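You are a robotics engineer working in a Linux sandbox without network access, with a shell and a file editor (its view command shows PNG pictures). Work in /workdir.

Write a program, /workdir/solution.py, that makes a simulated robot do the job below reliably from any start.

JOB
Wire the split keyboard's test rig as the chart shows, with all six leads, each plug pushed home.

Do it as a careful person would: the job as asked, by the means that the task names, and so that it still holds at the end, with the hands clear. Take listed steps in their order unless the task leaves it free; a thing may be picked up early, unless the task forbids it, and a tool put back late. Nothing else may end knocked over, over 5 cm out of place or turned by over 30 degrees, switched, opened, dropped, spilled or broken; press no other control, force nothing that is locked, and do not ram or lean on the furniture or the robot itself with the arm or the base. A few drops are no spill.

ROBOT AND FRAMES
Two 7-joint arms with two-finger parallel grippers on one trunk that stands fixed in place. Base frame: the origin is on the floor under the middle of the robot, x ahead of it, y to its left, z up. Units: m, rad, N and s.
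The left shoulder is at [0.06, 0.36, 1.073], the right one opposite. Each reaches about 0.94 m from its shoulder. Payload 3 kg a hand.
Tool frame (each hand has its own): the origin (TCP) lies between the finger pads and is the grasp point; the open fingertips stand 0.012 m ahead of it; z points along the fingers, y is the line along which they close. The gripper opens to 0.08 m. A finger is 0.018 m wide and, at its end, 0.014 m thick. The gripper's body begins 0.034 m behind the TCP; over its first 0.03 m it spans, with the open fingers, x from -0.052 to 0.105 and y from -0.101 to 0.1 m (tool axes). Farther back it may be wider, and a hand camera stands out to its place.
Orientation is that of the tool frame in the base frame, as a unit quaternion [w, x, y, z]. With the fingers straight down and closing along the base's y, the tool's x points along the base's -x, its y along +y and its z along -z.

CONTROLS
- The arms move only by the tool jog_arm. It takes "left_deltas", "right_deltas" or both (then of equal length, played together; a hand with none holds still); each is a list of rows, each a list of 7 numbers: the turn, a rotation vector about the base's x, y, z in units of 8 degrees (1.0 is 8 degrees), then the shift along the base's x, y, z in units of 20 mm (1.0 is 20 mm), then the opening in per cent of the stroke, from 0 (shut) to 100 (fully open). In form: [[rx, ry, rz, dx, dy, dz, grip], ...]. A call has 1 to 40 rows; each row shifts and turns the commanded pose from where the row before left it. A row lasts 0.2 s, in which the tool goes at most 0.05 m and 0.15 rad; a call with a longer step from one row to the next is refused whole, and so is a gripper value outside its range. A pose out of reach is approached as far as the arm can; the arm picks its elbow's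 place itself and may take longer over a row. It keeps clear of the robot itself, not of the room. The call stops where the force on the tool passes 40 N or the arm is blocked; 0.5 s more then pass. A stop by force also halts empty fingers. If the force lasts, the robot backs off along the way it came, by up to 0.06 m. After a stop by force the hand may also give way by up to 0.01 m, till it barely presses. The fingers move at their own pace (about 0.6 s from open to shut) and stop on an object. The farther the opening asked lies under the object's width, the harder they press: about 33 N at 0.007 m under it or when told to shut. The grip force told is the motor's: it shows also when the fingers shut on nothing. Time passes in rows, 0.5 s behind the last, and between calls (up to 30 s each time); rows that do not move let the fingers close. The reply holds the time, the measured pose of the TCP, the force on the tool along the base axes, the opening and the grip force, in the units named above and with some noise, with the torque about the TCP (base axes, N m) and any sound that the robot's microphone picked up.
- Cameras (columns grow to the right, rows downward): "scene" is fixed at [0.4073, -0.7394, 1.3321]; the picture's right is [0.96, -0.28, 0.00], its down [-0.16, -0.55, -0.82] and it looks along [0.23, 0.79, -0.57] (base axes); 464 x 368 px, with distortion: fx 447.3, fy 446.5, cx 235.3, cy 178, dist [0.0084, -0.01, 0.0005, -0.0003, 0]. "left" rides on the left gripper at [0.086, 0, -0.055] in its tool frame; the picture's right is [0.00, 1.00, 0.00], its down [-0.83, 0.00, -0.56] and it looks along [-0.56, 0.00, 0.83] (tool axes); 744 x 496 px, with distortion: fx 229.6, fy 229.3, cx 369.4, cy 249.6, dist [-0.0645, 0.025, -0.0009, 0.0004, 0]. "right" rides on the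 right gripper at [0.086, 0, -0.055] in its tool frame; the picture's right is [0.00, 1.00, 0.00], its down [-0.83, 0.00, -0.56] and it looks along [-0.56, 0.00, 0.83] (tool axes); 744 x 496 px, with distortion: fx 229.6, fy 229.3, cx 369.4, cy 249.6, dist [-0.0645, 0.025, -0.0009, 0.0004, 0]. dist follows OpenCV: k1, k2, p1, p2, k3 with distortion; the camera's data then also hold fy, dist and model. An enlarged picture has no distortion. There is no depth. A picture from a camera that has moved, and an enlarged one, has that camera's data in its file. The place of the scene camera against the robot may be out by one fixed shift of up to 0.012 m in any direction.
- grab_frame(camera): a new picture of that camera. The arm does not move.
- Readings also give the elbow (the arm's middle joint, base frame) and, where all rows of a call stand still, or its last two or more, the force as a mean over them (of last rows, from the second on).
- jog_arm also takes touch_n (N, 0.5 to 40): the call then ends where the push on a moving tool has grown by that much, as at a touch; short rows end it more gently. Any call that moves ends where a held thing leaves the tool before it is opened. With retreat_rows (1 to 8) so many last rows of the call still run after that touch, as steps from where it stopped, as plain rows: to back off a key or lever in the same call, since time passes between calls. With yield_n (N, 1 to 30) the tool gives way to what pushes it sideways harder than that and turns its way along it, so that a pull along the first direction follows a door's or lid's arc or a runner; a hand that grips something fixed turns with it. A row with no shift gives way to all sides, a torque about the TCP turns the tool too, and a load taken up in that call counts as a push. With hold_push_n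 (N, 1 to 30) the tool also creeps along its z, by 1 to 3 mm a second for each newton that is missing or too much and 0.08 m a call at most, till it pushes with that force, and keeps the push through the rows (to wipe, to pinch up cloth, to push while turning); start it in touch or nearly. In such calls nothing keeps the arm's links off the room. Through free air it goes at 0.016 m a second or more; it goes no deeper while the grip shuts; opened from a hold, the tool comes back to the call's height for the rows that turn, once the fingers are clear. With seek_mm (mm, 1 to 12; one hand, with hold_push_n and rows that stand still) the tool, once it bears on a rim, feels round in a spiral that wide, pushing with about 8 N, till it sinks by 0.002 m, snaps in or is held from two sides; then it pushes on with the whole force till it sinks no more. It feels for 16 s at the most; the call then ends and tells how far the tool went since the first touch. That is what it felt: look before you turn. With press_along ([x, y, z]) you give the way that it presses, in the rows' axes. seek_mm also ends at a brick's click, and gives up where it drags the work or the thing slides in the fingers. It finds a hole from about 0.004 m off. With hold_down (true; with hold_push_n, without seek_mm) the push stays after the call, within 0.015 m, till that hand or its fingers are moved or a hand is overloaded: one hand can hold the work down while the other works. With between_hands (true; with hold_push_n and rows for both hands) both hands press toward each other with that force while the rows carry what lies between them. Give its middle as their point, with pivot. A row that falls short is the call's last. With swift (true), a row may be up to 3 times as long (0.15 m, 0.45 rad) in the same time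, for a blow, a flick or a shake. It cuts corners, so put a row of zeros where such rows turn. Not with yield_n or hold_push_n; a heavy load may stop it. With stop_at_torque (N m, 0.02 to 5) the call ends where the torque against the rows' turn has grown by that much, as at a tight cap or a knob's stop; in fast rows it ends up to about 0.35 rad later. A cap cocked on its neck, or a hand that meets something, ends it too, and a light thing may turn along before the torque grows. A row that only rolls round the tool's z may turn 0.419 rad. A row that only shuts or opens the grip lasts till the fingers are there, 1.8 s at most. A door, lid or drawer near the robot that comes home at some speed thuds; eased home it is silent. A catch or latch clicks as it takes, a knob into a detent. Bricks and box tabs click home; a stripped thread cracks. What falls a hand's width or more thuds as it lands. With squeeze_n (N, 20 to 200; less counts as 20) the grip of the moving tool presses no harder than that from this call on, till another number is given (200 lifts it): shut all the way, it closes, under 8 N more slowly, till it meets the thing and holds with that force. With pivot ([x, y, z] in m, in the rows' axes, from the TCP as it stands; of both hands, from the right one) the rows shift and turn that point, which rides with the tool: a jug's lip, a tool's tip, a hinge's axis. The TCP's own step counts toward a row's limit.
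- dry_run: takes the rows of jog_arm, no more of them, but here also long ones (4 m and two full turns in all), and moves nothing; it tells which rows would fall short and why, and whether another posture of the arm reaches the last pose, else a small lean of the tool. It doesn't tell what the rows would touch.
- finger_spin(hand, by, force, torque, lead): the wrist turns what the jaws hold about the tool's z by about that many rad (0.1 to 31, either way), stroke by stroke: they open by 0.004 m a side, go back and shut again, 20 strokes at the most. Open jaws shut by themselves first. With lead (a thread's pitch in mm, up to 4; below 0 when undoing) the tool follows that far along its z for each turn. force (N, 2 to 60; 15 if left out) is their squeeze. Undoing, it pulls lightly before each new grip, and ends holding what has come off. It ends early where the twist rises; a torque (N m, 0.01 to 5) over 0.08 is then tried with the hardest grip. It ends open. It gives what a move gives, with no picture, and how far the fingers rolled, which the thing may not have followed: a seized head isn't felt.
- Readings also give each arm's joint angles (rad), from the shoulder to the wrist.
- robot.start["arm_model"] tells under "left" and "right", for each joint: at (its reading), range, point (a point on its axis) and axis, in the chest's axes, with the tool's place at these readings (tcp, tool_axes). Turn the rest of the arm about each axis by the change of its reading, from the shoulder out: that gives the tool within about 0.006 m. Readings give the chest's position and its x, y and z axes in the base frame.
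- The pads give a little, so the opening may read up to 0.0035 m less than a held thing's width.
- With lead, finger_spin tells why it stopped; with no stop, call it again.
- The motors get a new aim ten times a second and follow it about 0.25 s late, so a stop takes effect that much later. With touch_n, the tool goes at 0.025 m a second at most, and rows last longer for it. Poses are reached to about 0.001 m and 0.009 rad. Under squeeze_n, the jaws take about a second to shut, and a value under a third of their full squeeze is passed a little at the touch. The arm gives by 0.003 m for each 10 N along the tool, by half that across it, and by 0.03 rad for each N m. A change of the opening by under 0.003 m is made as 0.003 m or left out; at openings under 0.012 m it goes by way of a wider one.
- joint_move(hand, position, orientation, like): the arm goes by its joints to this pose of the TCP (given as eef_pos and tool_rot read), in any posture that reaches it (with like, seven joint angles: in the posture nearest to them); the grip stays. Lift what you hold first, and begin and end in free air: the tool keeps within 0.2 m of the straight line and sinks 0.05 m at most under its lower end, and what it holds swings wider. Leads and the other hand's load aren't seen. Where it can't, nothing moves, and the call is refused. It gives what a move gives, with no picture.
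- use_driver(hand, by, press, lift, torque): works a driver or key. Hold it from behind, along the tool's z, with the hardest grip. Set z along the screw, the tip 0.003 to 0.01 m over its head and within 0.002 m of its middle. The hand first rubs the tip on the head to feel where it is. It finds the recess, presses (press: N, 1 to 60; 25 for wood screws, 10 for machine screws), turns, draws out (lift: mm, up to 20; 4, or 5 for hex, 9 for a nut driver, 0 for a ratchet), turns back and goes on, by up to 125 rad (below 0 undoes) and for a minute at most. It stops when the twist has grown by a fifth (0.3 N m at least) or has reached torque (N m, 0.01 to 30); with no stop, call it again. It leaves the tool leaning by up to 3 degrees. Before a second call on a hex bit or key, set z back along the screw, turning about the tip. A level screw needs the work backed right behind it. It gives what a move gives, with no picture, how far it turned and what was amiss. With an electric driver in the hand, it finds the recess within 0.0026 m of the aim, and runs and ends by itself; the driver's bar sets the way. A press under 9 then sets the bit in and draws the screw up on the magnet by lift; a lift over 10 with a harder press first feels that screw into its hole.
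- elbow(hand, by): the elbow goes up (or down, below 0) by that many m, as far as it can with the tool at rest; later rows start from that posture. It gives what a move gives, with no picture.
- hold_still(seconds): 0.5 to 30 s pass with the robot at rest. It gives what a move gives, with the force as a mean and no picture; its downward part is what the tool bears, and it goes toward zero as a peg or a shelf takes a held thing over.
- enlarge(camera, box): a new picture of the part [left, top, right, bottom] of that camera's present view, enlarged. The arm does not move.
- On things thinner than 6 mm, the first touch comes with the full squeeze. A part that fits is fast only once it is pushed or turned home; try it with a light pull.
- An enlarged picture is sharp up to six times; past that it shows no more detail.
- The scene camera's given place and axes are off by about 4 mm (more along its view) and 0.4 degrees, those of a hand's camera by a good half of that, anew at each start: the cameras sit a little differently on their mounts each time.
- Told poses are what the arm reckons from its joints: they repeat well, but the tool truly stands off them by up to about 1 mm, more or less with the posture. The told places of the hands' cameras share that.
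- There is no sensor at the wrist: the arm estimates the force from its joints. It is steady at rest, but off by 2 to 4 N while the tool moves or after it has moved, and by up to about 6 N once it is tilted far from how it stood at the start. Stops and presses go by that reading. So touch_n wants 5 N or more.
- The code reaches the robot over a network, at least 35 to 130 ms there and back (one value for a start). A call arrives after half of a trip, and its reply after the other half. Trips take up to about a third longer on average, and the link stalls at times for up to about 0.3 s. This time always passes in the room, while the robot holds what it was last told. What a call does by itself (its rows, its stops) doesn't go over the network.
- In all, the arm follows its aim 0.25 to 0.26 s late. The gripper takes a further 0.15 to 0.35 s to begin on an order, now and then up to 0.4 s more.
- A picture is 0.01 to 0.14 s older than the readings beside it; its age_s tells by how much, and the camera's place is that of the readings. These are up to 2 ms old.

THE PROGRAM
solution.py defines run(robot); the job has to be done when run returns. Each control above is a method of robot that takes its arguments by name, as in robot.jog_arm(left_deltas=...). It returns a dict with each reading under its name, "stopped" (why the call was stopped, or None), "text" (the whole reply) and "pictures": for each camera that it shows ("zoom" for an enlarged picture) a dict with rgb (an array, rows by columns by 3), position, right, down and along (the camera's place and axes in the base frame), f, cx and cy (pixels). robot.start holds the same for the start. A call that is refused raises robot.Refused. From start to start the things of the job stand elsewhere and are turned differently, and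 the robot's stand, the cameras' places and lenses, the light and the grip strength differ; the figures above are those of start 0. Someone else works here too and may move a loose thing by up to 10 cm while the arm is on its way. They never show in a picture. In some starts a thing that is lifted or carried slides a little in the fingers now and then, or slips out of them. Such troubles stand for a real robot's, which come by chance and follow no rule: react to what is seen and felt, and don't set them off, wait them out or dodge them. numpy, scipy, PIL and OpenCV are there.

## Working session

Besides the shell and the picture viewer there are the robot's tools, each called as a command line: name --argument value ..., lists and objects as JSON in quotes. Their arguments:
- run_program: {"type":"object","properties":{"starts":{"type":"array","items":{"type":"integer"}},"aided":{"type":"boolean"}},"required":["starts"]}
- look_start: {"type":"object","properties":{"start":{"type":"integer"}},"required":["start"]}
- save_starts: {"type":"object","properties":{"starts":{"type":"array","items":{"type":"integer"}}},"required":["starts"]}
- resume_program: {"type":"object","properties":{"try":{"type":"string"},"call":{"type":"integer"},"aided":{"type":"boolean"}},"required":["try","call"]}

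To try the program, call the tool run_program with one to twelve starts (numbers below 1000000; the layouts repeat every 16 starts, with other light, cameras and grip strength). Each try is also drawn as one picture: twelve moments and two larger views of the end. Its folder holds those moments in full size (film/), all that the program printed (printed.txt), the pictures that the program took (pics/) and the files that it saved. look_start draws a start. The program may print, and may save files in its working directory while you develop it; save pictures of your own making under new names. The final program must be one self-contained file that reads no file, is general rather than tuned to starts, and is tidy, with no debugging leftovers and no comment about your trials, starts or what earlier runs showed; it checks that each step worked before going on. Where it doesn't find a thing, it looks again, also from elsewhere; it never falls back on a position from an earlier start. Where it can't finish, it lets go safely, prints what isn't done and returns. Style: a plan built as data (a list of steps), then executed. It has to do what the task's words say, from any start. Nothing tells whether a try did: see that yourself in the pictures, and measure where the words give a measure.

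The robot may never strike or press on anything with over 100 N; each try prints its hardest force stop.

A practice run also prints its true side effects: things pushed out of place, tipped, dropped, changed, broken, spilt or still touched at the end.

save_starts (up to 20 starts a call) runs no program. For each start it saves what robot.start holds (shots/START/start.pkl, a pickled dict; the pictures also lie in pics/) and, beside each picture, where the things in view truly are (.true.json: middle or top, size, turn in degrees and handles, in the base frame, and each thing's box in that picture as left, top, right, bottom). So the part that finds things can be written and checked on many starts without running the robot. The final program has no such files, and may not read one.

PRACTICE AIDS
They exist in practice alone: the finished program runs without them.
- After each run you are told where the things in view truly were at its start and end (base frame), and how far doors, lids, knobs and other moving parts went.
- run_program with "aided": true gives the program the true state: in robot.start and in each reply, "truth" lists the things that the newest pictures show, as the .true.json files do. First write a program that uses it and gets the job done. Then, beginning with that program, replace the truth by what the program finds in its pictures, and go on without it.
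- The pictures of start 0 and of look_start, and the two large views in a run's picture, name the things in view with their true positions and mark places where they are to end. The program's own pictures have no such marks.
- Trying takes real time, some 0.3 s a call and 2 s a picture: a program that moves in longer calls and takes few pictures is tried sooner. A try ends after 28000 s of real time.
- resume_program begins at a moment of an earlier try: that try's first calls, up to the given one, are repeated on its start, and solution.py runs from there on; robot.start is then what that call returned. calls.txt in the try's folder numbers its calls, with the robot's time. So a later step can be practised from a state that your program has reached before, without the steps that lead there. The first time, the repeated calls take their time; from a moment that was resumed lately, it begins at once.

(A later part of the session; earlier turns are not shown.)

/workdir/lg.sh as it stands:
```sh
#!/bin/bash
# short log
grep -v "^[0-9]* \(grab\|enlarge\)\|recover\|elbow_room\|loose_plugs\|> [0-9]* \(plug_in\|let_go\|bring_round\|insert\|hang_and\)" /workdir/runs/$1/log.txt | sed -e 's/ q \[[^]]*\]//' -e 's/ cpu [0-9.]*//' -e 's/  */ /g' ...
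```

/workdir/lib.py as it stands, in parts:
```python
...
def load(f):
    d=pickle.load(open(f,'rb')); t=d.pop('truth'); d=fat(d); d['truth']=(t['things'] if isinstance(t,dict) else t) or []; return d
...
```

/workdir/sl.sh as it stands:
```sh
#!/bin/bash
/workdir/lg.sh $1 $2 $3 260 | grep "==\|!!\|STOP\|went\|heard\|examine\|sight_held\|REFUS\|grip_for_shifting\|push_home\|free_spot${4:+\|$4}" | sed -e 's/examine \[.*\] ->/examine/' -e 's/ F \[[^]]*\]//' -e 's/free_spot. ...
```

run_program --starts '[33,43,44,50]' --aided true

```text
start 33: the program ran to its end; ended at 811 s after 422 calls; force stops 0; side effects: none; picture: runs/013_start33/film.png
truly, at the start (base frame, m): yellow scan lead middle [0.616, 0.353, 0.743]; yellow plug middle [0.718, 0.391, 0.745], turned -81.0 degrees; yellow plug middle [0.724, 0.349, 0.745], turned -81.0 degrees; red power lead middle [0.62, 0.246, 0.744]; red plug middle [0.725, 0.272, 0.746], turned -83.0 degrees; red plug middle [0.725, 0.233, 0.746], turned -93.0 degrees; blue link lead middle [0.614, 0.191, 0.744]; blue plug middle [0.717, 0.157, 0.745], turned -116.0 degrees; blue plug middle [0.697, 0.122, 0.745], turned -124.0 degrees; white usb lead middle [0.567, 0.025, 0.742]; white plug middle [0.663, 0.071, 0.744], turned -75.0 degrees; white plug middle [0.674, 0.031, 0.744], turned -75.0 degrees; red power lead middle [0.571, -0.04, 0.743]; red plug middle [0.677, -0.025, 0.746], turned -94.0 degrees; red plug middle [0.674, -0.067, 0.746], turned -94.0 degrees; yellow scan lead middle [0.618, -0.124, 0.743]
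truly, at the end (base frame, m): yellow scan lead middle [0.793, 0.204, 0.805]; yellow plug middle [0.791, 0.135, 0.791], turned 83.0 degrees; yellow plug middle [0.791, 0.272, 0.791], turned 25.0 degrees; red power lead middle [0.826, 0.202, 0.809]; red plug middle [0.833, 0.114, 0.793], turned 108.0 degrees; red plug middle [0.791, 0.312, 0.793], turned -82.0 degrees; blue link lead middle [0.795, 0.08, 0.809]; blue plug middle [0.788, -0.018, 0.791], turned 126.0 degrees; blue plug middle [0.791, 0.19, 0.791], turned -96.0 degrees; white usb lead middle [0.802, 0.129, 0.804]; white plug middle [0.791, 0.09, 0.794], turned 90.0 degrees; white plug middle [0.791, 0.23, 0.794], turned -89.0 degrees; red power lead middle [0.831, -0.042, 0.816]; red plug middle [0.792, -0.135, 0.793], turned -168.0 degrees; red plug middle [0.833, 0.066, 0.793], turned 103.0 degrees; yellow scan lead middle [0.803, -0.029, 0.821]
All six leads are plugged in.

start 43: the program ran to its end; ended at 797 s after 406 calls; force stops 1, the hardest at 40 N; side effects: none; picture: runs/013_start43/film.png
truly, at the start (base frame, m): yellow scan lead middle [0.513, 0.236, 0.743]; yellow plug middle [0.624, 0.224, 0.745], turned -124.0 degrees; yellow plug middle [0.6, 0.189, 0.745], turned -124.0 degrees; red power lead middle [0.464, 0.059, 0.743]; red plug middle [0.568, 0.086, 0.746], turned -87.0 degrees; red plug middle [0.57, 0.044, 0.746], turned -87.0 degrees; blue link lead middle [0.475, -0.003, 0.743]; blue plug middle [0.583, 0.01, 0.745], turned -94.0 degrees; blue plug middle [0.58, -0.031, 0.745], turned -94.0 degrees; white usb lead middle [0.521, -0.102, 0.742]; white plug middle [0.623, -0.073, 0.744], turned -86.0 degrees; white plug middle [0.626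, -0.115, 0.744], turned -86.0 degrees; red power lead middle [0.49, -0.245, 0.743]; red plug middle [0.586, -0.198, 0.746], turned -75.0 degrees; red plug middle [0.596, -0.238, 0.746], turned -75.0 degrees; yellow scan lead middle [0.511, -0.351, 0.743]
truly, at the end (base frame, m): yellow scan lead middle [0.683, 0.07, 0.808]; yellow plug middle [0.691, -0.015, 0.791], turned 89.0 degrees; yellow plug middle [0.696, 0.126, 0.791], turned -60.0 degrees; red power lead middle [0.76, 0.067, 0.814]; red plug middle [0.733, -0.036, 0.794], turned 92.0 degrees; red plug middle [0.695, 0.166, 0.793], turned -22.0 degrees; blue link lead middle [0.694, -0.043, 0.825]; blue plug middle [0.691, -0.16, 0.791], turned -144.0 degrees; blue plug middle [0.696, 0.044, 0.791], turned 87.0 degrees; white usb lead middle [0.702, -0.02, 0.807]; white plug middle [0.691, -0.06, 0.794], turned 90.0 degrees; white plug middle [0.696, 0.084, 0.794], turned -89.0 degrees; red power lead middle [0.761, -0.182, 0.818]; red plug middle [0.69, -0.277, 0.794], turned 85.0 degrees; red plug middle [0.733, -0.084, 0.793], turned 101.0 degrees; yellow scan lead middle [0.715, -0.183, 0.815]
All six leads are plugged in.

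start 44: the program ran to its end; ended at 1032 s after 519 calls; force stops 1, the hardest at 40 N; side effects: none; picture: runs/013_start44/film.png
truly, at the start (base frame, m): yellow scan lead middle [0.473, 0.079, 0.742]; yellow plug middle [0.575, 0.117, 0.745], turned -81.0 degrees; yellow plug middle [0.582, 0.076, 0.745], turned -81.0 degrees; red power lead middle [0.574, 0.035, 0.743]; red plug middle [0.681, 0.053, 0.746], turned -99.0 degrees; red plug middle [0.674, 0.012, 0.746], turned -99.0 degrees; blue link lead middle [0.541, -0.046, 0.743]; blue plug middle [0.649, -0.029, 0.745], turned -93.0 degrees; blue plug middle [0.647, -0.071, 0.745], turned -93.0 degrees; white usb lead middle [0.551, -0.206, 0.742]; white plug middle [0.642, -0.151, 0.744], turned -71.0 degrees; white plug middle [0.656, -0.191, 0.744], turned -71.0 degrees; red power lead middle [0.468, -0.177, 0.742]; red plug middle [0.573, -0.158, 0.746], turned -91.0 degrees; red plug middle [0.572, -0.2, 0.746], turned -90.0 degrees; yellow scan lead middle [0.508, -0.306, 0.743]
truly, at the end (base frame, m): yellow scan lead middle [0.727, -0.009, 0.797]; yellow plug middle [0.741, -0.065, 0.791], turned 9.0 degrees; yellow plug middle [0.747, 0.081, 0.791], turned 52.0 degrees; red power lead middle [0.811, 0.025, 0.813]; red plug middle [0.783, -0.086, 0.794], turned 96.0 degrees; red plug middle [0.75, 0.121, 0.793], turned 32.0 degrees; blue link lead middle [0.75, -0.106, 0.814]; blue plug middle [0.741, -0.21, 0.791], turned -177.0 degrees; blue plug middle [0.741, -0.001, 0.791], turned 87.0 degrees; white usb lead middle [0.749, -0.069, 0.804]; white plug middle [0.741, -0.11, 0.794], turned 90.0 degrees; white plug middle [0.744, 0.038, 0.794], turned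 -95.0 degrees; red power lead middle [0.797, -0.253, 0.811]; red plug middle [0.741, -0.327, 0.793], turned -178.0 degrees; red plug middle [0.783, -0.134, 0.793], turned 82.0 degrees; yellow scan lead middle [0.769, -0.233, 0.818]
plug the yellow lead into tester SCAN L: the plug sits too crooked for its socket
All six leads are plugged in.

start 50: the program ran to its end; ended at 1187 s after 638 calls; force stops 1, the hardest at 40 N; side effects: none; picture: runs/013_start50/film.png
truly, at the start (base frame, m): yellow scan lead middle [0.58, 0.218, 0.743]; yellow plug middle [0.686, 0.242, 0.745], turned -88.0 degrees; yellow plug middle [0.687, 0.2, 0.745], turned -88.0 degrees; red power lead middle [0.599, 0.111, 0.743]; red plug middle [0.703, 0.138, 0.746], turned -87.0 degrees; red plug middle [0.705, 0.096, 0.746], turned -87.0 degrees; blue link lead middle [0.597, 0.046, 0.743]; blue plug middle [0.704, 0.065, 0.745], turned -91.0 degrees; blue plug middle [0.703, 0.023, 0.745], turned -91.0 degrees; white usb lead middle [0.613, -0.085, 0.745]; white plug middle [0.705, -0.034, 0.744], turned -72.0 degrees; white plug middle [0.718, -0.075, 0.744], turned -72.0 degrees; red power lead middle [0.519, -0.074, 0.742]; red plug middle [0.625, -0.062, 0.746], turned -95.0 degrees; red plug middle [0.621, -0.103, 0.746], turned -95.0 degrees; yellow scan lead middle [0.557, -0.216, 0.743]
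truly, at the end (base frame, m): yellow scan lead middle [0.804, 0.106, 0.821]; yellow plug middle [0.791, 0.035, 0.791], turned 84.0 degrees; yellow plug middle [0.791, 0.172, 0.791], turned -53.0 degrees; red power lead middle [0.816, 0.112, 0.811]; red plug middle [0.833, 0.014, 0.794], turned 98.0 degrees; red plug middle [0.792, 0.212, 0.794], turned -72.0 degrees; blue link lead middle [0.796, 0.0, 0.806]; blue plug middle [0.791, -0.11, 0.791], turned -150.0 degrees; blue plug middle [0.791, 0.09, 0.791], turned 84.0 degrees; white usb lead middle [0.826, 0.049, 0.813]; white plug middle [0.791, 0.13, 0.794], turned 89.0 degrees; white plug middle [0.791, -0.01, 0.794], turned 89.0 degrees; red power lead middle [0.741, -0.054, 0.775]; red plug middle [0.603, -0.129, 0.746], turned -101.0 degrees; red plug middle [0.833, -0.034, 0.794], turned 80.0 degrees; yellow scan lead middle [0.785, -0.113, 0.792]
plug the red lead into left POWER: the plug sits too crooked for its socket
plug the red lead into tester POWER R: the plug sits too crooked for its socket
plug the red lead into right POWER: the plug sits too crooked for its socket
plug the red lead into right POWER: the plug sits too crooked for its socket
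plug the red lead into right POWER: the plug sits too crooked for its socket
Not done: plug the red lead into right POWER
```

```bash
cd /workdir; ./sl.sh 013_start50 0 330
```

```text
== 36 red tester POWER L]
 > 48 examine [<red [0.7036 0.1396 0.7453] az3 p0.5 r0 q0.81>
51 t91 l 10 [0.6943, 0.1392, 0.7549] gap 0.0301 STOP stopped in row 10 (left hand): touch T7
 > 55 spot [0.5547 0.157 0.7405]
 > 61 ([-2.859 0.6497 12.541 ] ang 63.4 q0.79)
64 t131 l 3 [0.8257, 0.0158, 0.8055] gap 0.011 STOP: sank went: [-0.0004, 0.0009, -0.0032]
65 t132 l 16 [0.8256, 0.0158, 0.8055] gap 0.0108 STOP: touch T7
66 t134 l 12 [0.8269, 0.0152, 0.8041] gap 0.0108 STOP: touch T19
67 t137 l 12 [0.8258, 0.0156, 0.7984] gap 0.0108 STOP stopped in row 10 (left hand): touch T27 heard: snap
 > 67 push True
== 69 red left POWER]
 > 78 examine [<red [0.6005 0.1359 0.7447] az165 p-1.1 r0 q0.80>
 > 87 ([-5.6708 0.994 10.6092] ang 73.2 q0.81)
90 t182 l 3 [0.7864, 0.2116, 0.8057] gap 0.0108 STOP: sank went: [0.0017, -0.0007, -0.0027]
91 t183 l 16 [0.7864, 0.2116, 0.8057] gap 0.0108 STOP: touch T7
92 t185 l 12 [0.7873, 0.212, 0.8052] gap 0.0108 STOP: touch T19
93 t188 l 12 [0.7864, 0.2121, 0.7915] gap 0.0108 STOP stopped in row 12 (left hand): touch T27
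94 t190 l 12 [0.787, 0.2122, 0.792] gap 0.011 STOP: touch T27
95 t192 l 12 [0.7874, 0.2121, 0.7922] gap 0.0108 STOP: touch T27
96 t194 l 12 [0.7873, 0.2121, 0.792] gap 0.011 STOP: touch T34
 > 96 push False
 > 101 ([7.8202 1.0765 7.0875] ang 83.5 q0.67)
 !! take_aim the plug sits too crooked for its socket
 !! insert the plug sits too crooked for its socket
 > 106 spot [0.6037 0.115 0.7405]
== 112 red left POWER]
 > 121 examine [<red [0.6048 0.1262 0.7492] az-167 p22.6 r0 q0.78>
 > 130 ([-5.1463 0.767 8.6715] ang 74.4 q0.81)
133 t256 l 3 [0.7863, 0.2114, 0.8058] gap 0.011 STOP: sank went: [0.0002, -0.0022, -0.0049]
134 t257 l 16 [0.7871, 0.2118, 0.8058] gap 0.0108 STOP: touch T7
135 t259 l 12 [0.789, 0.2123, 0.8044] gap 0.0108 STOP: touch T19
136 t262 l 12 [0.7881, 0.2123, 0.7936] gap 0.0108 STOP stopped in row 10 (left hand): touch T27 heard: snap
 > 136 push True
== 138 red tester POWER R]
 > 149 examine [<red [ 0.6228 -0.1038 0.7458] az-4 p-0.6 r0 q0.83>
 > 153 shift True
 > 153 spot [ 0.7037 -0.1187 0.7405]
 > 168 examine [<red [ 0.7038 -0.1166 0.7469] az0 p1.9 r0 q0.84>
 > 175 spot [ 0.5892 -0.135 0.7405]
 > 181 ([-0.0471 -0.2126 10.8744] ang 63.2 q0.80)
184 t354 r 3 [0.8254, -0.036, 0.8047] gap 0.011 STOP: sank went: [-0.0016, -0.0016, -0.005]
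 > 188 ([-0.3694 -0.5371 10.4141] ang 65.0 q0.73)
191 t369 r 3 [0.827, -0.0345, 0.8039] gap 0.011 STOP: sank went: [0.0001, 0.0001, -0.0046]
192 t371 r 16 [0.827, -0.0345, 0.8039] gap 0.011 STOP: touch T7
193 t373 r 12 [0.8282, -0.0346, 0.8035] gap 0.0108 STOP: touch T19
194 t375 r 12 [0.8292, -0.0346, 0.8022] gap 0.0108 STOP: touch T27
195 t378 r 13 [0.8273, -0.035, 0.8019] gap 0.0108 STOP stopped in row 10 (right hand): touch T27
196 t380 r 13 [0.8298, -0.0348, 0.8025] gap 0.0108 STOP: touch T27
197 t383 r 12 [0.8301, -0.0345, 0.8007] gap 0.0108 STOP stopped in row 11 (right hand): touch T34
 > 197 push False
 > 202 ([ 0.0073 -0.4206 8.9181] ang 77.6 q0.71)
 !! take_aim the plug sits too crooked for its socket
 !! insert the plug sits too crooked for its socket
 > 207 spot [ 0.6037 -0.0507 0.7405]
== 213 red tester POWER R]
 > 223 examine [<red [ 0.604 -0.0484 0.7509] az179 p23.9 r0 q0.79>
 > 230 spot [ 0.5922 -0.1335 0.7405]
 > 236 ([-4.2435 -0.5483 11.1626] ang 61.9 q0.76)
239 t462 r 3 [0.8272, -0.0357, 0.8075] gap 0.011 STOP: sank went: [-0.0013, -0.0013, -0.0044]
240 t463 r 16 [0.8272, -0.0356, 0.8075] gap 0.011 STOP: touch T7
241 t465 r 12 [0.8274, -0.0355, 0.8026] gap 0.0108 STOP: touch T19 heard: snap
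 > 241 push True
== 243 red right POWER]
 > 252 examine [<red [ 0.6037 -0.1454 0.7463] az-150 p0.1 r-0 q0.80>
 > 256 shift True
 > 256 spot [ 0.6052 -0.126 0.7405]
 > 271 examine [<red [ 0.6055 -0.1265 0.7461] az-156 p0.3 r0 q0.81>
 > 280 ([-5.1536 -0.783 10.5211] ang 74.6 q0.76)
283 t533 r 3 [0.7864, -0.2267, 0.8055] gap 0.0108 STOP: sank went: [0.0003, 0.0009, -0.0053]
284 t534 r 16 [0.7864, -0.2267, 0.8055] gap 0.0108 STOP: touch T7
285 t536 r 12 [0.7876, -0.2268, 0.8048] gap 0.0108 STOP: touch T19
286 t539 r 12 [0.7878, -0.2272, 0.7916] gap 0.011 STOP stopped in row 11 (right hand): the force on the tool passed its limit at 4
287 t541 r 12 [0.7882, -0.2272, 0.7917] gap 0.011 STOP: touch T27
288 t543 r 12 [0.7879, -0.2272, 0.7916] gap 0.011 STOP: touch T27
289 t546 r 12 [0.7883, -0.2272, 0.7916] gap 0.011 STOP: touch T34
 > 289 push False
 > 294 ([ 1.0873 -0.478 7.7759] ang 70.9 q0.51)
297 t562 r 3 [0.7915, -0.2278, 0.7933] gap 0.011 STOP: sank went: [0.0028, -0.0003, 0.0005]
298 t564 r 16 [0.7915, -0.2279, 0.7926] gap 0.011 STOP: touch T7
299 t565 r 12 [0.7915, -0.2279, 0.7922] gap 0.011 STOP: touch T19
300 t567 r 12 [0.7916, -0.2279, 0.7922] gap 0.0108 STOP: touch T27
301 t570 r 12 [0.7917, -0.2279, 0.7923] gap 0.0108 STOP: touch T27
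302 t572 r 12 [0.7916, -0.2279, 0.7922] gap 0.0108 STOP: touch T27
303 t574 r 12 [0.7917, -0.228, 0.7921] gap 0.0108 STOP: touch T34
 > 303 push False
 > 308 ([ 7.3091 -0.5455 2.8078] ang 68.3 q0.53)
 !! take_aim the plug sits too crooked for its socket
 !! insert the plug sits too crooked for its socket
 > 313 spot [ 0.5992 -0.1275 0.7405]
317 t596 r 9 [0.5939, -0.131, 0.7596] gap 0.0108 STOP: touch T7
== 319 red right POWER]
 > 328 examine [<red [ 0.6029 -0.1274 0.7464] az177 p0.3 r0 q0.81>
```

```bash
cd /workdir && cat src/c_plugs.py
```

```text
# ---------------------------------------------------------------- plugs

Shape = namedtuple("Shape", "pin body wide thin")   # lengths of pin and body, the body's half sizes
SHAPES = {
    "red": Shape(0.009, 0.026, 0.006, 0.006),
    "yellow": Shape(0.014, 0.025, 0.0055, 0.0055),
    "blue": Shape(0.014, 0.025, 0.0055, 0.0055),
    "white": Shape(0.009, 0.026, 0.008, 0.0045),
}
RELIEF = 0.011   # the sleeve between body and cord


@dataclass
class Plug:
    colour: str
    place: np.ndarray    # the middle of the body
    axes: np.ndarray     # columns: towards the pin, across the wide side, across the thin side
    quality: float = 0.0

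    @property
    def shape(self):
        return SHAPES[self.colour]

    @property
    def along(self):
        return self.axes[:, 0]

    @property
    def is_round(self):
        return self.shape.wide == self.shape.thin

    @property
    def tip(self):
        return self.place + self.along * (self.shape.body / 2 + self.shape.pin)

    @property
    def rear(self):
        return self.place - self.along * self.shape.body / 2

    def centred(self):
        """In the tool frame: this plug, set square and midway between the fingers."""
        along = unit(self.along * [1, 0, 1])
        return Plug(self.colour, self.place * [1, 0, 1], np.c_[along, Y, np.cross(along, Y)])

    def moved(self, shift, axes):
        return Plug(self.colour, shift + axes @ self.place, axes @ self.axes, self.quality)


def plug_axes(azimuth, pitch, roll=0.0):
    """Axes of a plug that points at the azimuth and by the pitch downwards (degrees; arrays allowed)."""
    angles = np.stack(np.broadcast_arrays(azimuth, pitch, roll), -1)
    return Rotation.from_euler("ZYX", angles, degrees=True).as_matrix()


def plug_likeness(view, colour, places, alongs):
    """For many guessed plugs: how well the colour fills body and relief and stays out of their surround."""
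    shape = SHAPES[colour]
    half, edge = shape.body / 2, shape.wide + 0.003
    inside = [(a, b) for a in np.linspace(-half + 0.002, half - 0.002, 5) for b in (-0.0034, 0, 0.0034)]
    inside += [(-half - a, 0) for a in (0.003, 0.006, 0.009, 0.012, 0.016)]
    outside = [(a, b) for a in np.linspace(-half, half, 4) for b in (-edge, edge)]
    outside += [(-half - a, b) for a in (0.007, 0.012) for b in (-0.006, 0.006)]
    outside += [(half + 0.006, b) for b in (-0.004, 0, 0.004)] if colour != "white" else \
        [(half + 0.014, b) for b in (-0.003, 0, 0.003)]
    spots = np.array(inside + outside)
    weights = np.r_[np.full(len(inside), 1 / len(inside)), np.full(len(outside), -1 / len(outside))]
    across = unit(np.cross(alongs, places - view.place) + 1e-9)
    points = places[:, None] + spots[:, :1] * alongs[:, None] + spots[:, 1:] * across[:, None]
    return view.sample(view.colour(colour), points) @ weights


def spot_plugs(view, colour, low, high, z):
    """Plugs that seem to lie level at that height in a rectangle, best first."""
    grid = level_grid(low, high, z, 0.001)
    thickness = cv2.distanceTransform((view.sample(view.colour(colour), grid) > 0.5).astype(np.uint8),
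                                      cv2.DIST_L2, 3)
    thick = (thickness > 3.2) & (cv2.dilate(thickness, np.ones((21, 21), np.uint8)) < 17)
    places = grid[::2, ::2][thick[::2, ::2]]
    if not len(places):
        return []
    axes = plug_axes(np.arange(0, 360, 10), 0)
    scores = plug_likeness(view, colour, np.repeat(places, len(axes), 0),
                           np.tile(axes[:, :, 0], (len(places), 1))).reshape(len(places), -1)
    plugs = []
    for k in np.argsort(-scores.max(1)):
        if scores[k].max() < 0.55:
            break
        plug = Plug(colour, places[k], axes[scores[k].argmax()], scores[k].max())
        if all(np.linalg.norm(((plug.place - p.place) @ p.axes / [0.028, 0.010, 1])) > 1 for p in plugs):
            plugs.append(plug)
    return plugs


@lru_cache
def plug_edges(colour, flanks):
    """Short pieces of the edges of body and relief: their middles, their spans and the normals of their two faces."""
    _, body, wide, thin = SHAPES[colour]
    disc = CIRCLE[::2, [2, 0, 1]] * 1.025
    if wide == thin:
        rings = [(body / 2, disc * wide), (0.0011 - body / 2, disc * wide), (-body / 2, disc * (wide - 0.0011))]
    else:
        section = np.array([[0, a * wide, b * thin] for a in (-1, 1) for b in (-1, 1)])
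        rings = [(end * (body / 2 - 0.0002), section - np.sign(section) * [0, 0.0001, 0.0002]) for end in (-1, 1)]
    pieces = []
    for part in (rings, [(-body / 2, disc * 0.0039), (-body / 2 - RELIEF, disc * 0.0025)]):
        corners = np.concatenate([ring + x * X for x, ring in part])
        hull = ConvexHull(corners)
        for face, k in np.ndindex(hull.neighbors.shape):
            normal, other = hull.equations[[face, hull.neighbors[face, k]], :3]
            start, end = corners[np.delete(hull.simplices[face], k)]
            if face < hull.neighbors[face, k] and normal @ other < 0.999 and (flanks or abs(end - start)[0] < 0.02):
                count = int(np.linalg.norm(end - start) / 0.0045) + 1
                span = (end - start) / count * np.sign(np.cross(normal, other) @ (end - start))
                pieces += [(start + (n + 0.5) / count * (end - start), span, normal, other) for n in range(count)]
    return np.array(pieces, np.float32).transpose(1, 0, 2)


def edge_support(view, colour, flanks, places, axes, reach):
    """For many guessed poses: the lengths of the edges in sight, and how much of them the picture bears out."""
    middles, spans, normals, others = plug_edges(colour, flanks)
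    sights = middles - np.einsum("ni,nij->nj", view.place - places, axes).astype(np.float32)[:, None]
    facing, other_facing = (sights * normals).sum(-1) < 0, (sights * others).sum(-1) < 0
    crease = facing & other_facing & ((normals * others).sum(-1) < 0.8) & (reach < 0.0008)
    under_cord = middles[:, 0] < 0.001 - SHAPES[colour].body / 2 - RELIEF
    guess, piece = np.nonzero((facing != other_facing) & ~under_cord | crease)
    facing, crease = facing[guess, piece], crease[guess, piece]
    across = np.cross(spans[piece], unit(sights[guess, piece])) * np.where(facing, -1, 1)[:, None]
    points = places[guess] + np.einsum("nij,nj->ni", axes[guess], middles[piece])
    gripped_box = colour == "white" and not flanks    # its shaded side takes on the colour of the mat
    faint = (np.linalg.norm(middles[piece, 1:], axis=1) < 0.0042) | (crease & (not gripped_box))
    lengths = np.linalg.norm(across, axis=1) * np.where(faint, 0.4, 1)
    outward = reach * np.einsum("nij,nj->ni", axes[guess], unit(across + 1e-9))
    inside, outside = (view.sample(view.tint(colour), points + side * outward) for side in (-1, 1))
    step = inside - outside
    shading = ramp(abs(step[:, 1]), 0.03 + 100 * reach, 0.15 + 200 * reach) * (reach < 0.0008)
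    support = np.maximum(shading * np.where(faint | gripped_box, 1, 0.4), ramp(step[:, 0], 0.02, 0.2))
    support *= ramp(inside[:, 1], -0.85, -0.45) if gripped_box else ramp(inside[:, 0], -0.06, 0.04)
    return np.bincount(guess, lengths, len(places)), np.bincount(guess, lengths * support, len(places))


def fit_plug(views, colour, flanks, pose, low, high, reach, cost):
    """The plug whose edges best fit the views. pose turns rows of numbers between low and high into places and axes."""
    dice = np.random.default_rng(0)
    trials = dice.uniform(low, high, (12000, len(low))) * dice.choice([1, 1, 0.3], (12000, 1))
    for reach in np.geomspace(reach, 0.00025, 12):
        places, axes = pose(trials)
        lengths, borne = np.mean([edge_support(view, colour, flanks, places, axes, reach) for view in views], axis=0)
        best = trials[np.argsort(abs(trials) @ cost - (borne - 0.3 * lengths))[:60]]
        a, b, c = best[dice.integers(0, len(best), (3, 800))]
        noise = dice.normal(0, 20 * reach, a.shape) * np.subtract(high, low) * dice.choice([0.3, 0.3, 1, 1, 8], a.shape)
        trials = np.r_[best, np.clip(a + dice.uniform(0, 0.8, (800, 1)) ** 2 * (b - c) + noise, low, high)]
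    places, axes = pose(np.median(best[:9], axis=0)[None])
    quality = min(borne[0] / lengths[0] for lengths, borne in
                  (edge_support(view, colour, flanks, places, axes, 0.0004) for view in views))
    return Plug(colour, places[0], axes[0], quality)


def measure_lying(views, guess):
    """The plug's full pose from two or more views; the guess has to be about right as seen from the first."""
    sight = unit(guess.place - views[0].place)
    ways = np.array([guess.along, np.cross(Z, guess.along), sight / sight[2]])

    def pose(trials):
        return guess.place + trials[:, :3] @ ways, plug_axes(heading(guess.along) + trials[:, 3], *trials[:, 4:].T)

    roll = 0 if guess.is_round else 100
    return fit_plug(views, guess.colour, True, pose, [-0.01, -0.003, -0.003, -25, -25, -roll],
                    [0.01, 0.003, 0.04, 25, 75, roll], 0.003, np.zeros(6))


def measure_held(view, held, place, axes):
    """The plug's pose in the tool frame, from a picture of the fingers and the pose it last had."""
    held, half = held.centred(), held.shape.body / 2
    sight = unit(held.rear - (view.place - place) @ axes)
    ways = np.array([sight, Y, unit(np.cross(sight, Y))])

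    def pose(trials):
        turned = Rotation.from_euler("YZ", trials[:, 3:5], degrees=True).as_matrix() @ held.axes \
            @ plug_axes(0, 0, trials[:, 5])
        return place + (held.rear + trials[:, :3] @ ways + half * turned[:, :, 0]) @ axes.T, axes @ turned

    span = np.array([0.02, 0.0013, 0.009, 35, 2, 1e-6 if held.is_round else 7])
    low, high = -span, span.copy()
    high[3] = np.degrees(np.arccos(held.along[2])) - 61    # seen end-on, a plug fits any picture of its rear
    plug = fit_plug([view], held.colour, False, pose, low, high, 0.0007, np.array([5, 0, 2, 7, 1, 1]) / 1000 / span)
    return plug.moved(-axes.T @ place, axes.T)
```

```bash
cd /workdir && ./lg.sh 013_start50 62 68 170; ./lg.sh 013_start50 88 98 170;  ./lg.sh 013_start50 131 137 170; ./lg.sh 013_start50 189 199 170; head -c 600 runs/013_start50/calls.txt; ls runs/013_start50 runs/013_start50/obs; for s in 33 43 44 50; do python - <<E
import pickle,glob
f=sorted(glob.glob('runs/013_start$s/dump/*sight_held*'))
print($s,[ (lambda h:h['readings'][h['name']+'_grasp_force'])(pickle.load(open(x,'rb'))['after'][0][1]) for x in f])
E
done
```

```text
 > 62 sight_box [left held([-2.859 0.6497 12.541 ] ang 63.4 q0.79) tester POWER L] -> True
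 > 62 take_aim [left held([-2.859 0.6497 12.541 ] ang 63.4 q0.79) red tester POWER L] -> [[0.8261 0.0152 0.8087] M]
63 t120 jog_a l 10 [0.826, 0.0153, 0.8126] z [ 0.89 -0. -0.45] gap 0.0106 F [-0.8, -1.7, 0.0] 
64 t131 jog_a l 3 [0.8257, 0.0158, 0.8055] z [ 0.9 -0. -0.43] gap 0.011 F [0.2, -1.6, -1.3] STOP: sank went: [-0.0004, 0.0009, -0.0032]
 > 64 feel_for_hole [left held([-2.859 0.6497 12.541 ] ang 63.4 q0.79) [0.8261 0.0152 0.8087] 3] -> True
65 t132 jog_a l 16 [0.8256, 0.0158, 0.8055] z [ 0.9 -0.01 -0.43] gap 0.0108 F [-0.7, -1.1, -0.9] STOP: touch T7
66 t134 jog_a l 12 [0.8269, 0.0152, 0.8041] z [ 0.9 -0.01 -0.43] gap 0.0108 F [1.5, -1.6, -0.2] STOP: touch T19
67 t137 jog_a l 12 [0.8258, 0.0156, 0.7984] z [ 0.9 -0.01 -0.43] gap 0.0108 F [1.8, -5.0, -1.9] STOP stopped in row 10 (left hand): touch T27 heard: snap
 > 67 push_home [left held([-2.859 0.6497 12.541 ] ang 63.4 q0.79) tester POWER L] -> True
68 t138 jog_a l 1 [0.8244, 0.0173, 0.7985] z [ 0.9 -0.01 -0.44] gap 0.0209 F [-0.6, -1.2, -2.6] 
 > 88 sight_box [left held([-5.6708 0.994 10.6092] ang 73.2 q0.81) left POWER] -> True
 > 88 take_aim [left held([-5.6708 0.994 10.6092] ang 73.2 q0.81) red left POWER] -> [[0.7843 0.2139 0.809 ] M]
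89 t171 jog_a l 10 [0.7847, 0.2136, 0.8132] z [ 0.95 0.1 -0.29] gap 0.0108 F [-1.1, -2.2, -2.4] 
90 t182 jog_a l 3 [0.7864, 0.2116, 0.8057] z [ 0.95 0.09 -0.29] gap 0.0108 F [-0.4, -1.2, -2.0] STOP: sank went: [0.0017, -0.0007, -0.0027]
 > 90 feel_for_hole [left held([-5.6708 0.994 10.6092] ang 73.2 q0.81) [0.7843 0.2139 0.809 ] 3] -> True
91 t183 jog_a l 16 [0.7864, 0.2116, 0.8057] z [ 0.95 0.09 -0.28] gap 0.0108 F [-0.1, -1.1, -1.8] STOP: touch T7
92 t185 jog_a l 12 [0.7873, 0.212, 0.8052] z [ 0.96 0.09 -0.25] gap 0.0108 F [2.1, -1.8, -1.3] STOP: touch T19
93 t188 jog_a l 12 [0.7864, 0.2121, 0.7915] z [ 0.97 0.09 -0.23] gap 0.0108 F [-1.9, 0.2, 3.1] STOP stopped in row 12 (left hand): touch T27
94 t190 jog_a l 12 [0.787, 0.2122, 0.792] z [ 0.96 0.09 -0.28] gap 0.011 F [-0.8, -0.8, 3.9] STOP: touch T27
95 t192 jog_a l 12 [0.7874, 0.2121, 0.7922] z [ 0.95 0.09 -0.28] gap 0.0108 F [-1.9, 0.7, 4.5] STOP: touch T27
96 t194 jog_a l 12 [0.7873, 0.2121, 0.792] z [ 0.96 0.09 -0.27] gap 0.011 F [-4.2, -0.4, 5.5] STOP: touch T34
 > 96 push_home [left held([-5.6708 0.994 10.6092] ang 73.2 q0.81) left POWER] -> False
97 t196 jog_a l 8 [0.7881, 0.2124, 0.7987] z [ 0.96 0.09 -0.27] gap 0.011 F [1.2, -0.9, -1.1] T10
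98 t198 jog_a l 6 [0.7885, 0.2126, 0.8303] z [ 0.96 0.09 -0.27] gap 0.011 F [0.1, -1.3, -2.1] 
 > 131 sight_box [left held([-5.1463 0.767 8.6715] ang 74.4 q0.81) left POWER] -> True
 > 131 take_aim [left held([-5.1463 0.767 8.6715] ang 74.4 q0.81) red left POWER] -> [[0.7858 0.214 0.8078] M]
132 t247 jog_a l 10 [0.7861, 0.2141, 0.8119] z [ 0.96 0.1 -0.27] gap 0.0108 F [-0.1, -0.4, -1.0] 
133 t256 jog_a l 3 [0.7863, 0.2114, 0.8058] z [ 0.96 0.1 -0.26] gap 0.011 F [-3.9, -1.5, 0.2] STOP: sank went: [0.0002, -0.0022, -0.0049]
 > 133 feel_for_hole [left held([-5.1463 0.767 8.6715] ang 74.4 q0.81) [0.7858 0.214 0.8078] 3] -> True
134 t257 jog_a l 16 [0.7871, 0.2118, 0.8058] z [ 0.96 0.1 -0.25] gap 0.0108 F [0.3, -1.8, -1.5] STOP: touch T7
135 t259 jog_a l 12 [0.789, 0.2123, 0.8044] z [ 0.97 0.1 -0.24] gap 0.0108 F [1.5, -1.8, -1.8] STOP: touch T19
136 t262 jog_a l 12 [0.7881, 0.2123, 0.7936] z [ 0.96 0.1 -0.25] gap 0.0108 F [0.6, -0.1, 0.0] STOP stopped in row 10 (left hand): touch T27 heard: snap
 > 136 push_home [left held([-5.1463 0.767 8.6715] ang 74.4 q0.81) left POWER] -> True
137 t263 jog_a l 1 [0.788, 0.2123, 0.7934] z [ 0.96 0.1 -0.25] gap 0.0209 F [-0.9, -1.5, -1.4] 
 > 189 sight_box [right held([-0.3694 -0.5371 10.4141] ang 65.0 q0.73) tester POWER R] -> True
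 > 189 take_aim [right held([-0.3694 -0.5371 10.4141] ang 65.0 q0.73) red tester POWER R] -> [[ 0.8268 -0.0348 0.8053] M]
190 t362 jog_a r 10 [0.827, -0.0348, 0.8092] z [ 0.91 0. -0.43] gap 0.0108 F [-2.5, -4.3, 3.1] 
191 t369 jog_a r 3 [0.827, -0.0345, 0.8039] z [ 0.91 -0. -0.42] gap 0.011 F [-1.3, -5.6, 4.5] STOP: sank went: [0.0001, 0.0001, -0.0046]
 > 191 feel_for_hole [right held([-0.3694 -0.5371 10.4141] ang 65.0 q0.73) [ 0.8268 -0.0348 0.8053] 3] -> True
192 t371 jog_a r 16 [0.827, -0.0345, 0.8039] z [ 0.91 0. -0.42] gap 0.011 F [-0.8, -5.0, 4.1] STOP: touch T7
193 t373 jog_a r 12 [0.8282, -0.0346, 0.8035] z [ 0.91 -0. -0.42] gap 0.0108 F [1.3, -4.3, 3.7] STOP: touch T19
194 t375 jog_a r 12 [0.8292, -0.0346, 0.8022] z [ 0.92 -0. -0.4 ] gap 0.0108 F [-2.1, -5.6, 4.8] STOP: touch T27
195 t378 jog_a r 13 [0.8273, -0.035, 0.8019] z [ 0.94 0. -0.34] gap 0.0108 F [1.1, -4.8, 3.6] STOP stopped in row 10 (right hand): touch T27
196 t380 jog_a r 13 [0.8298, -0.0348, 0.8025] z [ 0.88 0. -0.48] gap 0.0108 F [-3.1, -6.4, 6.3] STOP: touch T27
197 t383 jog_a r 12 [0.8301, -0.0345, 0.8007] z [ 0.91 0. -0.41] gap 0.0108 F [-5.2, -6.0, 7.4] STOP stopped in row 11 (right hand): touch T34
 > 197 push_home [right held([-0.3694 -0.5371 10.4141] ang 65.0 q0.73) tester POWER R] -> False
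198 t385 jog_a r 8 [0.8311, -0.0343, 0.807] z [ 0.91 -0. -0.41] gap 0.0108 F [-1.6, -4.6, 3.7] T10
199 t386 jog_a r 4 [0.8307, -0.0349, 0.8269] z [ 0.91 -0. -0.41] gap 0.0108 F [-0.7, -4.7, 4.8] 
1 4.2 s joint_move
2 6.0 s jog_arm
3 7.0 s hold_still
4 7.1 s grab_frame
5 8.3 s jog_arm
6 9.4 s hold_still
7 9.5 s grab_frame
8 14.0 s joint_move
9 18.4 s joint_move
10 19.4 s hold_still
11 19.5 s grab_frame
12 20.7 s jog_arm
13 21.8 s hold_still
14 21.9 s grab_frame
15 27.0 s joint_move
16 30.4 s joint_move
17 31.5 s hold_still
18 31.5 s grab_frame
19 35.0 s jog_arm
20 36.0 s hold_still
21 36.1 s grab_frame
22 40.3 s joint_move
23 41.4 s hold_still
24 41.5 s grab_frame
25 46.6 s joint_move
26 47.6 s jog_arm
27 51.2 s joint_move
28 53.6 s jog_arm
29 54.7 s hold_still
30 54.7 s grab_frame
31 5runs/013_start50:
calls.txt
dump
film
film.png
log.txt
obs
pics
printed.txt
solution.py

runs/013_start50/obs:
096.jpg
197.jpg
289.jpg
303.jpg
346.jpg
389.jpg
33 [24.6, 23.9, 24.3, 24.1, 23.7, 23.8, 24.1, 24.3, 24.0, 23.7, 24.5, 23.7]
43 [30.9, 31.0, 31.2, 31.0, 31.0, 30.8, 30.8, 31.2, 31.1, 31.0, 30.7, 31.3]
44 [26.0, 25.8, 26.2, 26.1, 25.8, 26.6, 26.1, 26.7, 25.9, 26.4, 26.2, 26.4, 26.2, 25.9]
50 [28.2, 28.3, 27.8, 28.1, 27.6, 28.0, 27.9, 28.4, 27.6, 28.5, 28.3, 27.6, 27.8, 28.0, 27.9, 28.2, 28.3, 27.7, 28.0, 27.6, 28.1, 28.5, 28.0]
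```

```bash
cd /workdir && for s in 33 43 44; do echo "--- $s"; ./sl.sh 013_start$s 0 999 | grep -v "examine\|spot\|T7$" | sed -e 's/STOP stopped in row [0-9]* ([a-z]* hand)/STOP/' -e 's/ gap [0-9.]* STOP://' -e 's/ touch//' | grep -v "push True" | cut -c1-100; done
```

```text
--- 33
== 36 red tester POWER L]
 > 61 ([-3.9703 -0.1046 11.9315] ang 61.9 q0.79)
64 t136 l 3 [0.8245, 0.1133, 0.8051] gap 0.0108 went: [0.0002, -0.0005, -0.0048]
66 t140 l 12 [0.8255, 0.1133, 0.8005] T19 heard: snap
== 68 red left POWER]
 > 82 shift True
 > 106 ([-6.1597 0.0783 11.563 ] ang 73.6 q0.82)
109 t213 l 3 [0.7801, 0.3083, 0.8054] sank went: [-0.0024, -0.0006, -0.0026]
111 t216 l 12 [0.7827, 0.3091, 0.8012] T19 heard: snap
== 113 red tester POWER R]
 > 136 ([-3.3008 -0.2843 10.6367] ang 66.5 q0.77)
139 t276 l 3 [0.8262, 0.0652, 0.805] sank went: [0.0009, -0.0007, -0.0025]
141 t280 l 12 [0.826, 0.0654, 0.8] T19 heard: snap
== 143 red right POWER]
 > 161 ([-5.206 -0.2468 11.3747] ang 76.3 q0.72)
164 t321 l 3 [0.7811, -0.1345, 0.8046] sank went: [-0.0012, 0.0002, -0.0024]
166 t324 l 12 [0.7823, -0.1347, 0.7998] T19 heard: snap
== 168 white tester USB]
 > 190 ([-5.6087 -0.1404 13.2393] ang 72.4 q0.92)
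193 t384 l 3 [0.7784, 0.0895, 0.8036] sank went: [-0.0029, -0.0009, -0.0027]
195 t387 l 12 [0.7804, 0.0893, 0.7995] T19 heard: snap
== 197 white left USB]
 > 215 ([-5.9238 -0.2324 11.7808] ang 75.5 q0.94)
218 t429 l 3 [0.7801, 0.2282, 0.8073] sank went: [-0.0014, -0.0007, -0.0004]
220 t432 l 12 [0.7809, 0.2288, 0.8069] T19
221 t435 l 12 [0.7825, 0.2289, 0.8003] T27 heard: snap
== 223 yellow tester SCAN L]
 > 246 ([-3.8848 -0.1933 11.3089] ang 74.9 q0.80)
250 t493 l 3 [0.7813, 0.1345, 0.8039] sank went: [-0.0005, 0.0001, -0.0052]
252 t496 l 12 [0.7817, 0.1345, 0.8038] T19
253 t498 l 12 [0.7825, 0.1344, 0.7984] T27 heard: snap
== 255 yellow left SCAN]
 > 276 ([-5.7444 -0.0975 11.0486] ang 80.7 q0.88)
283 t553 l 3 [0.7838, 0.2698, 0.8035] sank went: [0.0023, 0.0002, -0.0052]
285 t556 l 12 [0.7833, 0.2698, 0.7985] T19 heard: snap
== 287 yellow tester SCAN R]
 > 318 ([-2.5108 -0.2522 10.3154] ang 69.7 q0.81)
321 t628 r 3 [0.7819, 0.0445, 0.8055] sank went: [-0.0008, -0.001, -0.0079]
323 t631 r 12 [0.7823, 0.0447, 0.8004] T19 heard: snap
== 325 yellow right SCAN]
 > 343 ([-3.5048 -0.2326 9.1009] ang 74.0 q0.81)
346 t669 r 3 [0.7817, -0.0903, 0.8048] sank went: [-0.0011, -0.0011, -0.0083]
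348 t672 r 12 [0.7825, -0.09, 0.7994] T19 heard: snap
== 350 blue left LINK]
 > 376 ([-5.6392 -0.3555 11.4604] ang 81.0 q0.84)
388 t744 l 3 [0.7842, 0.1893, 0.8038] sank went: [0.003, 0.0005, -0.005]
390 t748 l 12 [0.7843, 0.1893, 0.8038] T19
391 t750 l 12 [0.7847, 0.1892, 0.8022] T27
392 t753 l 12 [0.7858, 0.1893, 0.7918] T27 heard: snap
== 394 blue right LINK]
 > 413 ([-5.5282 0.0931 11.0548] ang 77.6 q0.77)
416 t798 l 3 [0.7799, -0.0182, 0.805] sank went: [0.0016, -0.0002, -0.0054]
418 t801 l 12 [0.7794, -0.0183, 0.8001] T19 heard: snap
--- 43
== 38 red tester POWER L]
 > 63 ([-6.0561 0.8656 12.3785] ang 63.2 q0.75)
66 t137 l 3 [0.7254, -0.0355, 0.8071] sank went: [0.0008, 0.0007, -0.0026]
68 t140 l 12 [0.7257, -0.0357, 0.8022] T19 heard: snap
== 70 red left POWER]
 > 88 ([-5.1676 0.6122 9.4255] ang 72.5 q0.76)
91 t184 l 3 [0.6863, 0.1643, 0.8045] sank went: [-0.0016, -0.0003, -0.0028]
93 t188 l 12 [0.6867, 0.1647, 0.7998] T19 heard: snap
== 95 red tester POWER R]
 > 119 ([-5.3255 1.1625 12.7912] ang 63.5 q0.74)
122 t261 r 3 [0.7213, -0.0828, 0.8057] gap 0.0108 went: [-0.0024, 0.0009, -0.0041]
124 t264 r 12 [0.7232, -0.0826, 0.8015] T19 heard: snap
== 126 red right POWER]
 > 145 ([-4.2265 1.1911 10.067 ] ang 75.9 q0.66)
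148 t311 r 3 [0.682, -0.274, 0.8031] sank went: [-0.0011, 0.0008, -0.0023]
150 t314 r 12 [0.6821, -0.2743, 0.7986] T19 heard: snap
== 152 white tester USB]
 > 175 ([-4.8888 1.0613 12.6924] ang 73.5 q0.90)
178 t369 r 3 [0.6795, -0.0603, 0.8065] sank went: [-0.0007, -0.0009, -0.0003]
180 t373 r 12 [0.6798, -0.0599, 0.7995] T19 heard: snap
== 182 white left USB]
 > 201 ([-1.0178 1.3321 9.5779] ang 74.2 q0.89)
204 t419 r 3 [0.6862, 0.0845, 0.8032] sank went: [-0.0003, -0.0002, -0.0036]
206 t422 r 12 [0.6863, 0.0844, 0.7988] T19 heard: snap
== 208 yellow tester SCAN L]
 > 234 ([-7.2006 1.047 11.7516] ang 74.1 q0.86)
238 t484 l 3 [0.6807, -0.0153, 0.8065] sank went: [-0.0012, -0.0005, -0.0077]
240 t487 l 12 [0.6809, -0.0152, 0.8044] T19
241 t489 l 12 [0.6815, -0.0155, 0.8007] T27 heard: snap
== 243 yellow left SCAN]
 > 261 ([-5.983 0.5237 9.2618] ang 73.9 q0.84)
264 t527 l 3 [0.6873, 0.1253, 0.8061] sank went: [-0.0012, 0.0006, -0.0082]
266 t531 l 12 [0.6876, 0.1255, 0.8007] T19 heard: snap
== 268 yellow tester SCAN R]
 > 283 shift True
 > 311 ([-2.6095 1.0119 11.5455] ang 72.0 q0.78)
314 t618 r 3 [0.6798, -0.1047, 0.8053] sank went: [-0.0005, -0.0001, -0.0051]
316 t621 r 12 [0.68, -0.1048, 0.7999] T19 heard: snap
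== 318 yellow right SCAN]
332 t646 r 1 [0.5124, -0.2431, 0.7558] the force on the tool passed its limit at 40 N (the readings 
334 joint_move REFUSED it found no way there; nothing moved
 > 339 ([-2.2373 0.9329 15.1018] ang 78.0 q0.79)
343 t670 r 3 [0.6786, -0.2297, 0.8012] sank went: [0.002, 0.0003, -0.0053]
345 t673 r 12 [0.6792, -0.2299, 0.8] T19
346 t675 r 12 [0.6793, -0.2302, 0.7957] T27 heard: snap
== 348 blue left LINK]
 > 371 ([-4.9233 0.9821 10.8999] ang 75.0 q0.81)
374 t734 r 3 [0.6859, 0.0437, 0.8042] sank went: [-0.0006, -0.0006, -0.0054]
376 t737 r 12 [0.6871, 0.044, 0.7995] T19 heard: snap
== 378 blue right LINK]
 > 396 ([-4.099 1.0321 10.8252] ang 79.0 q0.76)
399 t781 r 3 [0.6804, -0.1598, 0.8022] sank went: [-0.0006, -0.0002, -0.005]
401 t784 r 12 [0.6807, -0.1597, 0.8021] T19
402 t786 r 12 [0.6821, -0.1599, 0.7969] T27 heard: snap
--- 44
== 34 red tester POWER L]
 > 56 ([-5.2844 -0.3391 12.6038] ang 62.3 q0.72)
59 t122 r 3 [0.7751, -0.0867, 0.806] sank went: [0.0009, -0.0011, -0.0033]
61 t126 r 12 [0.7754, -0.0864, 0.8009] T19 heard: snap
== 63 red left POWER]
 > 76 shift True
 > 100 ([-4.0191 -0.1164 10.1604] ang 75.2 q0.76)
103 t197 r 3 [0.74, 0.1212, 0.8036] sank went: [0.0005, -0.0006, -0.0026]
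105 t201 r 12 [0.7406, 0.1218, 0.7987] T19 heard: snap
== 107 red tester POWER R]
 > 120 shift True
 > 148 ([-2.7903 -0.4478 10.4982] ang 61.1 q0.66)
151 t290 r 3 [0.7753, -0.1333, 0.8051] sank went: [0.0006, 0.0008, -0.0036]
153 t294 r 12 [0.7752, -0.1335, 0.8005] T19 heard: snap
== 155 red right POWER]
 > 169 shift True
 > 194 ([-4.5978 0.2508 9.5394] ang 75.2 q0.70)
197 t379 r 3 [0.7316, -0.3242, 0.8044] sank went: [-0.0012, -0.0003, -0.0026]
199 t383 r 12 [0.7326, -0.3245, 0.7991] T19 heard: snap
== 201 white tester USB]
 > 224 ([-5.1318 -0.3654 11.73 ] ang 71.5 q0.86)
227 t448 r 3 [0.7313, -0.1091, 0.8042] sank went: [-0.0004, 0.0006, -0.0032]
229 t451 r 12 [0.7314, -0.1095, 0.7997] T19 heard: snap
== 231 white left USB]
 > 250 ([-5.8543 -0.1433 11.6376] ang 75.2 q0.92)
253 t504 r 3 [0.7334, 0.0409, 0.803] sank went: [-0.0005, 0.0009, -0.0029]
255 t508 r 12 [0.7336, 0.0406, 0.7989] T19 heard: snap
== 257 yellow tester SCAN L]
271 t540 l 1 [0.565, 0.1159, 0.7542] the force on the tool passed its limit at 40 N (the readings ar
 > 280 ([-5.0196 -0.0525 10.4178] ang 75.4 q0.85)
283 t576 l 3 [0.7337, -0.0651, 0.8045] sank went: [0.0024, -0.0002, -0.0051]
285 t580 l 12 [0.7336, -0.065, 0.8034] T19
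286 t583 l 12 [0.734, -0.0651, 0.7936] T27
287 t585 l 12 [0.7337, -0.0651, 0.7937] T27
288 t587 l 12 [0.7336, -0.0651, 0.7938] T27
289 t590 l 12 [0.7335, -0.065, 0.7937] T34
 > 289 push False
 > 294 ([ 5.6752 -0.2025 7.1283] ang 80.2 q0.76)
 !! take_aim the plug sits too crooked for its socket
 !! insert the plug sits too crooked for its socket
== 306 yellow tester SCAN L]
 > 321 shift True
 > 340 shift True
 > 369 ([-2.3509 -0.2016 11.0934] ang 81.3 q0.85)
373 t739 r 3 [0.732, -0.0651, 0.8031] sank went: [-0.0002, -0.0006, -0.0066]
375 t742 r 12 [0.7315, -0.0649, 0.7985] T19
376 t744 r 12 [0.733, -0.0648, 0.7946] T27 heard: snap
== 378 yellow left SCAN]
 > 397 ([-3.2519 -0.1434 10.8625] ang 77.0 q0.81)
400 t790 r 3 [0.7355, 0.0815, 0.803] sank went: [-0.0005, -0.0002, -0.0049]
402 t793 r 12 [0.7366, 0.0818, 0.7979] T19 heard: snap
== 404 yellow tester SCAN R]
 > 426 ([-3.3073 -0.2702 8.6106] ang 74.2 q0.81)
429 t855 r 3 [0.7314, -0.1546, 0.8042] sank went: [-0.0011, -0.0005, -0.0055]
431 t858 r 12 [0.733, -0.1542, 0.7993] T19 heard: snap
== 433 yellow right SCAN]
 > 452 ([-5.2315 -0.2387 9.7911] ang 77.3 q0.77)
456 t908 r 3 [0.7332, -0.2797, 0.804] sank went: [0.0012, 0.0002, -0.0053]
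458 t911 r 12 [0.7331, -0.2801, 0.7986] T19 heard: snap
== 460 blue left LINK]
 > 483 ([-6.3042 -0.2748 12.108 ] ang 70.3 q0.77)
486 t966 r 3 [0.7307, -0.0002, 0.8068] sank went: [-0.001, -0.0006, -0.0079]
488 t970 r 12 [0.7319, -0.0001, 0.8012] T19 heard: snap
== 490 blue right LINK]
 > 508 ([-4.5341 -0.6008 9.5175] ang 77.1 q0.73)
511 t1015 r 3 [0.734, -0.2087, 0.8037] sank went: [0.0022, 0.0003, -0.005]
513 t1018 r 12 [0.7336, -0.2091, 0.8025] T19
514 t1021 r 12 [0.7346, -0.2093, 0.7909] T27 heard: snap
```

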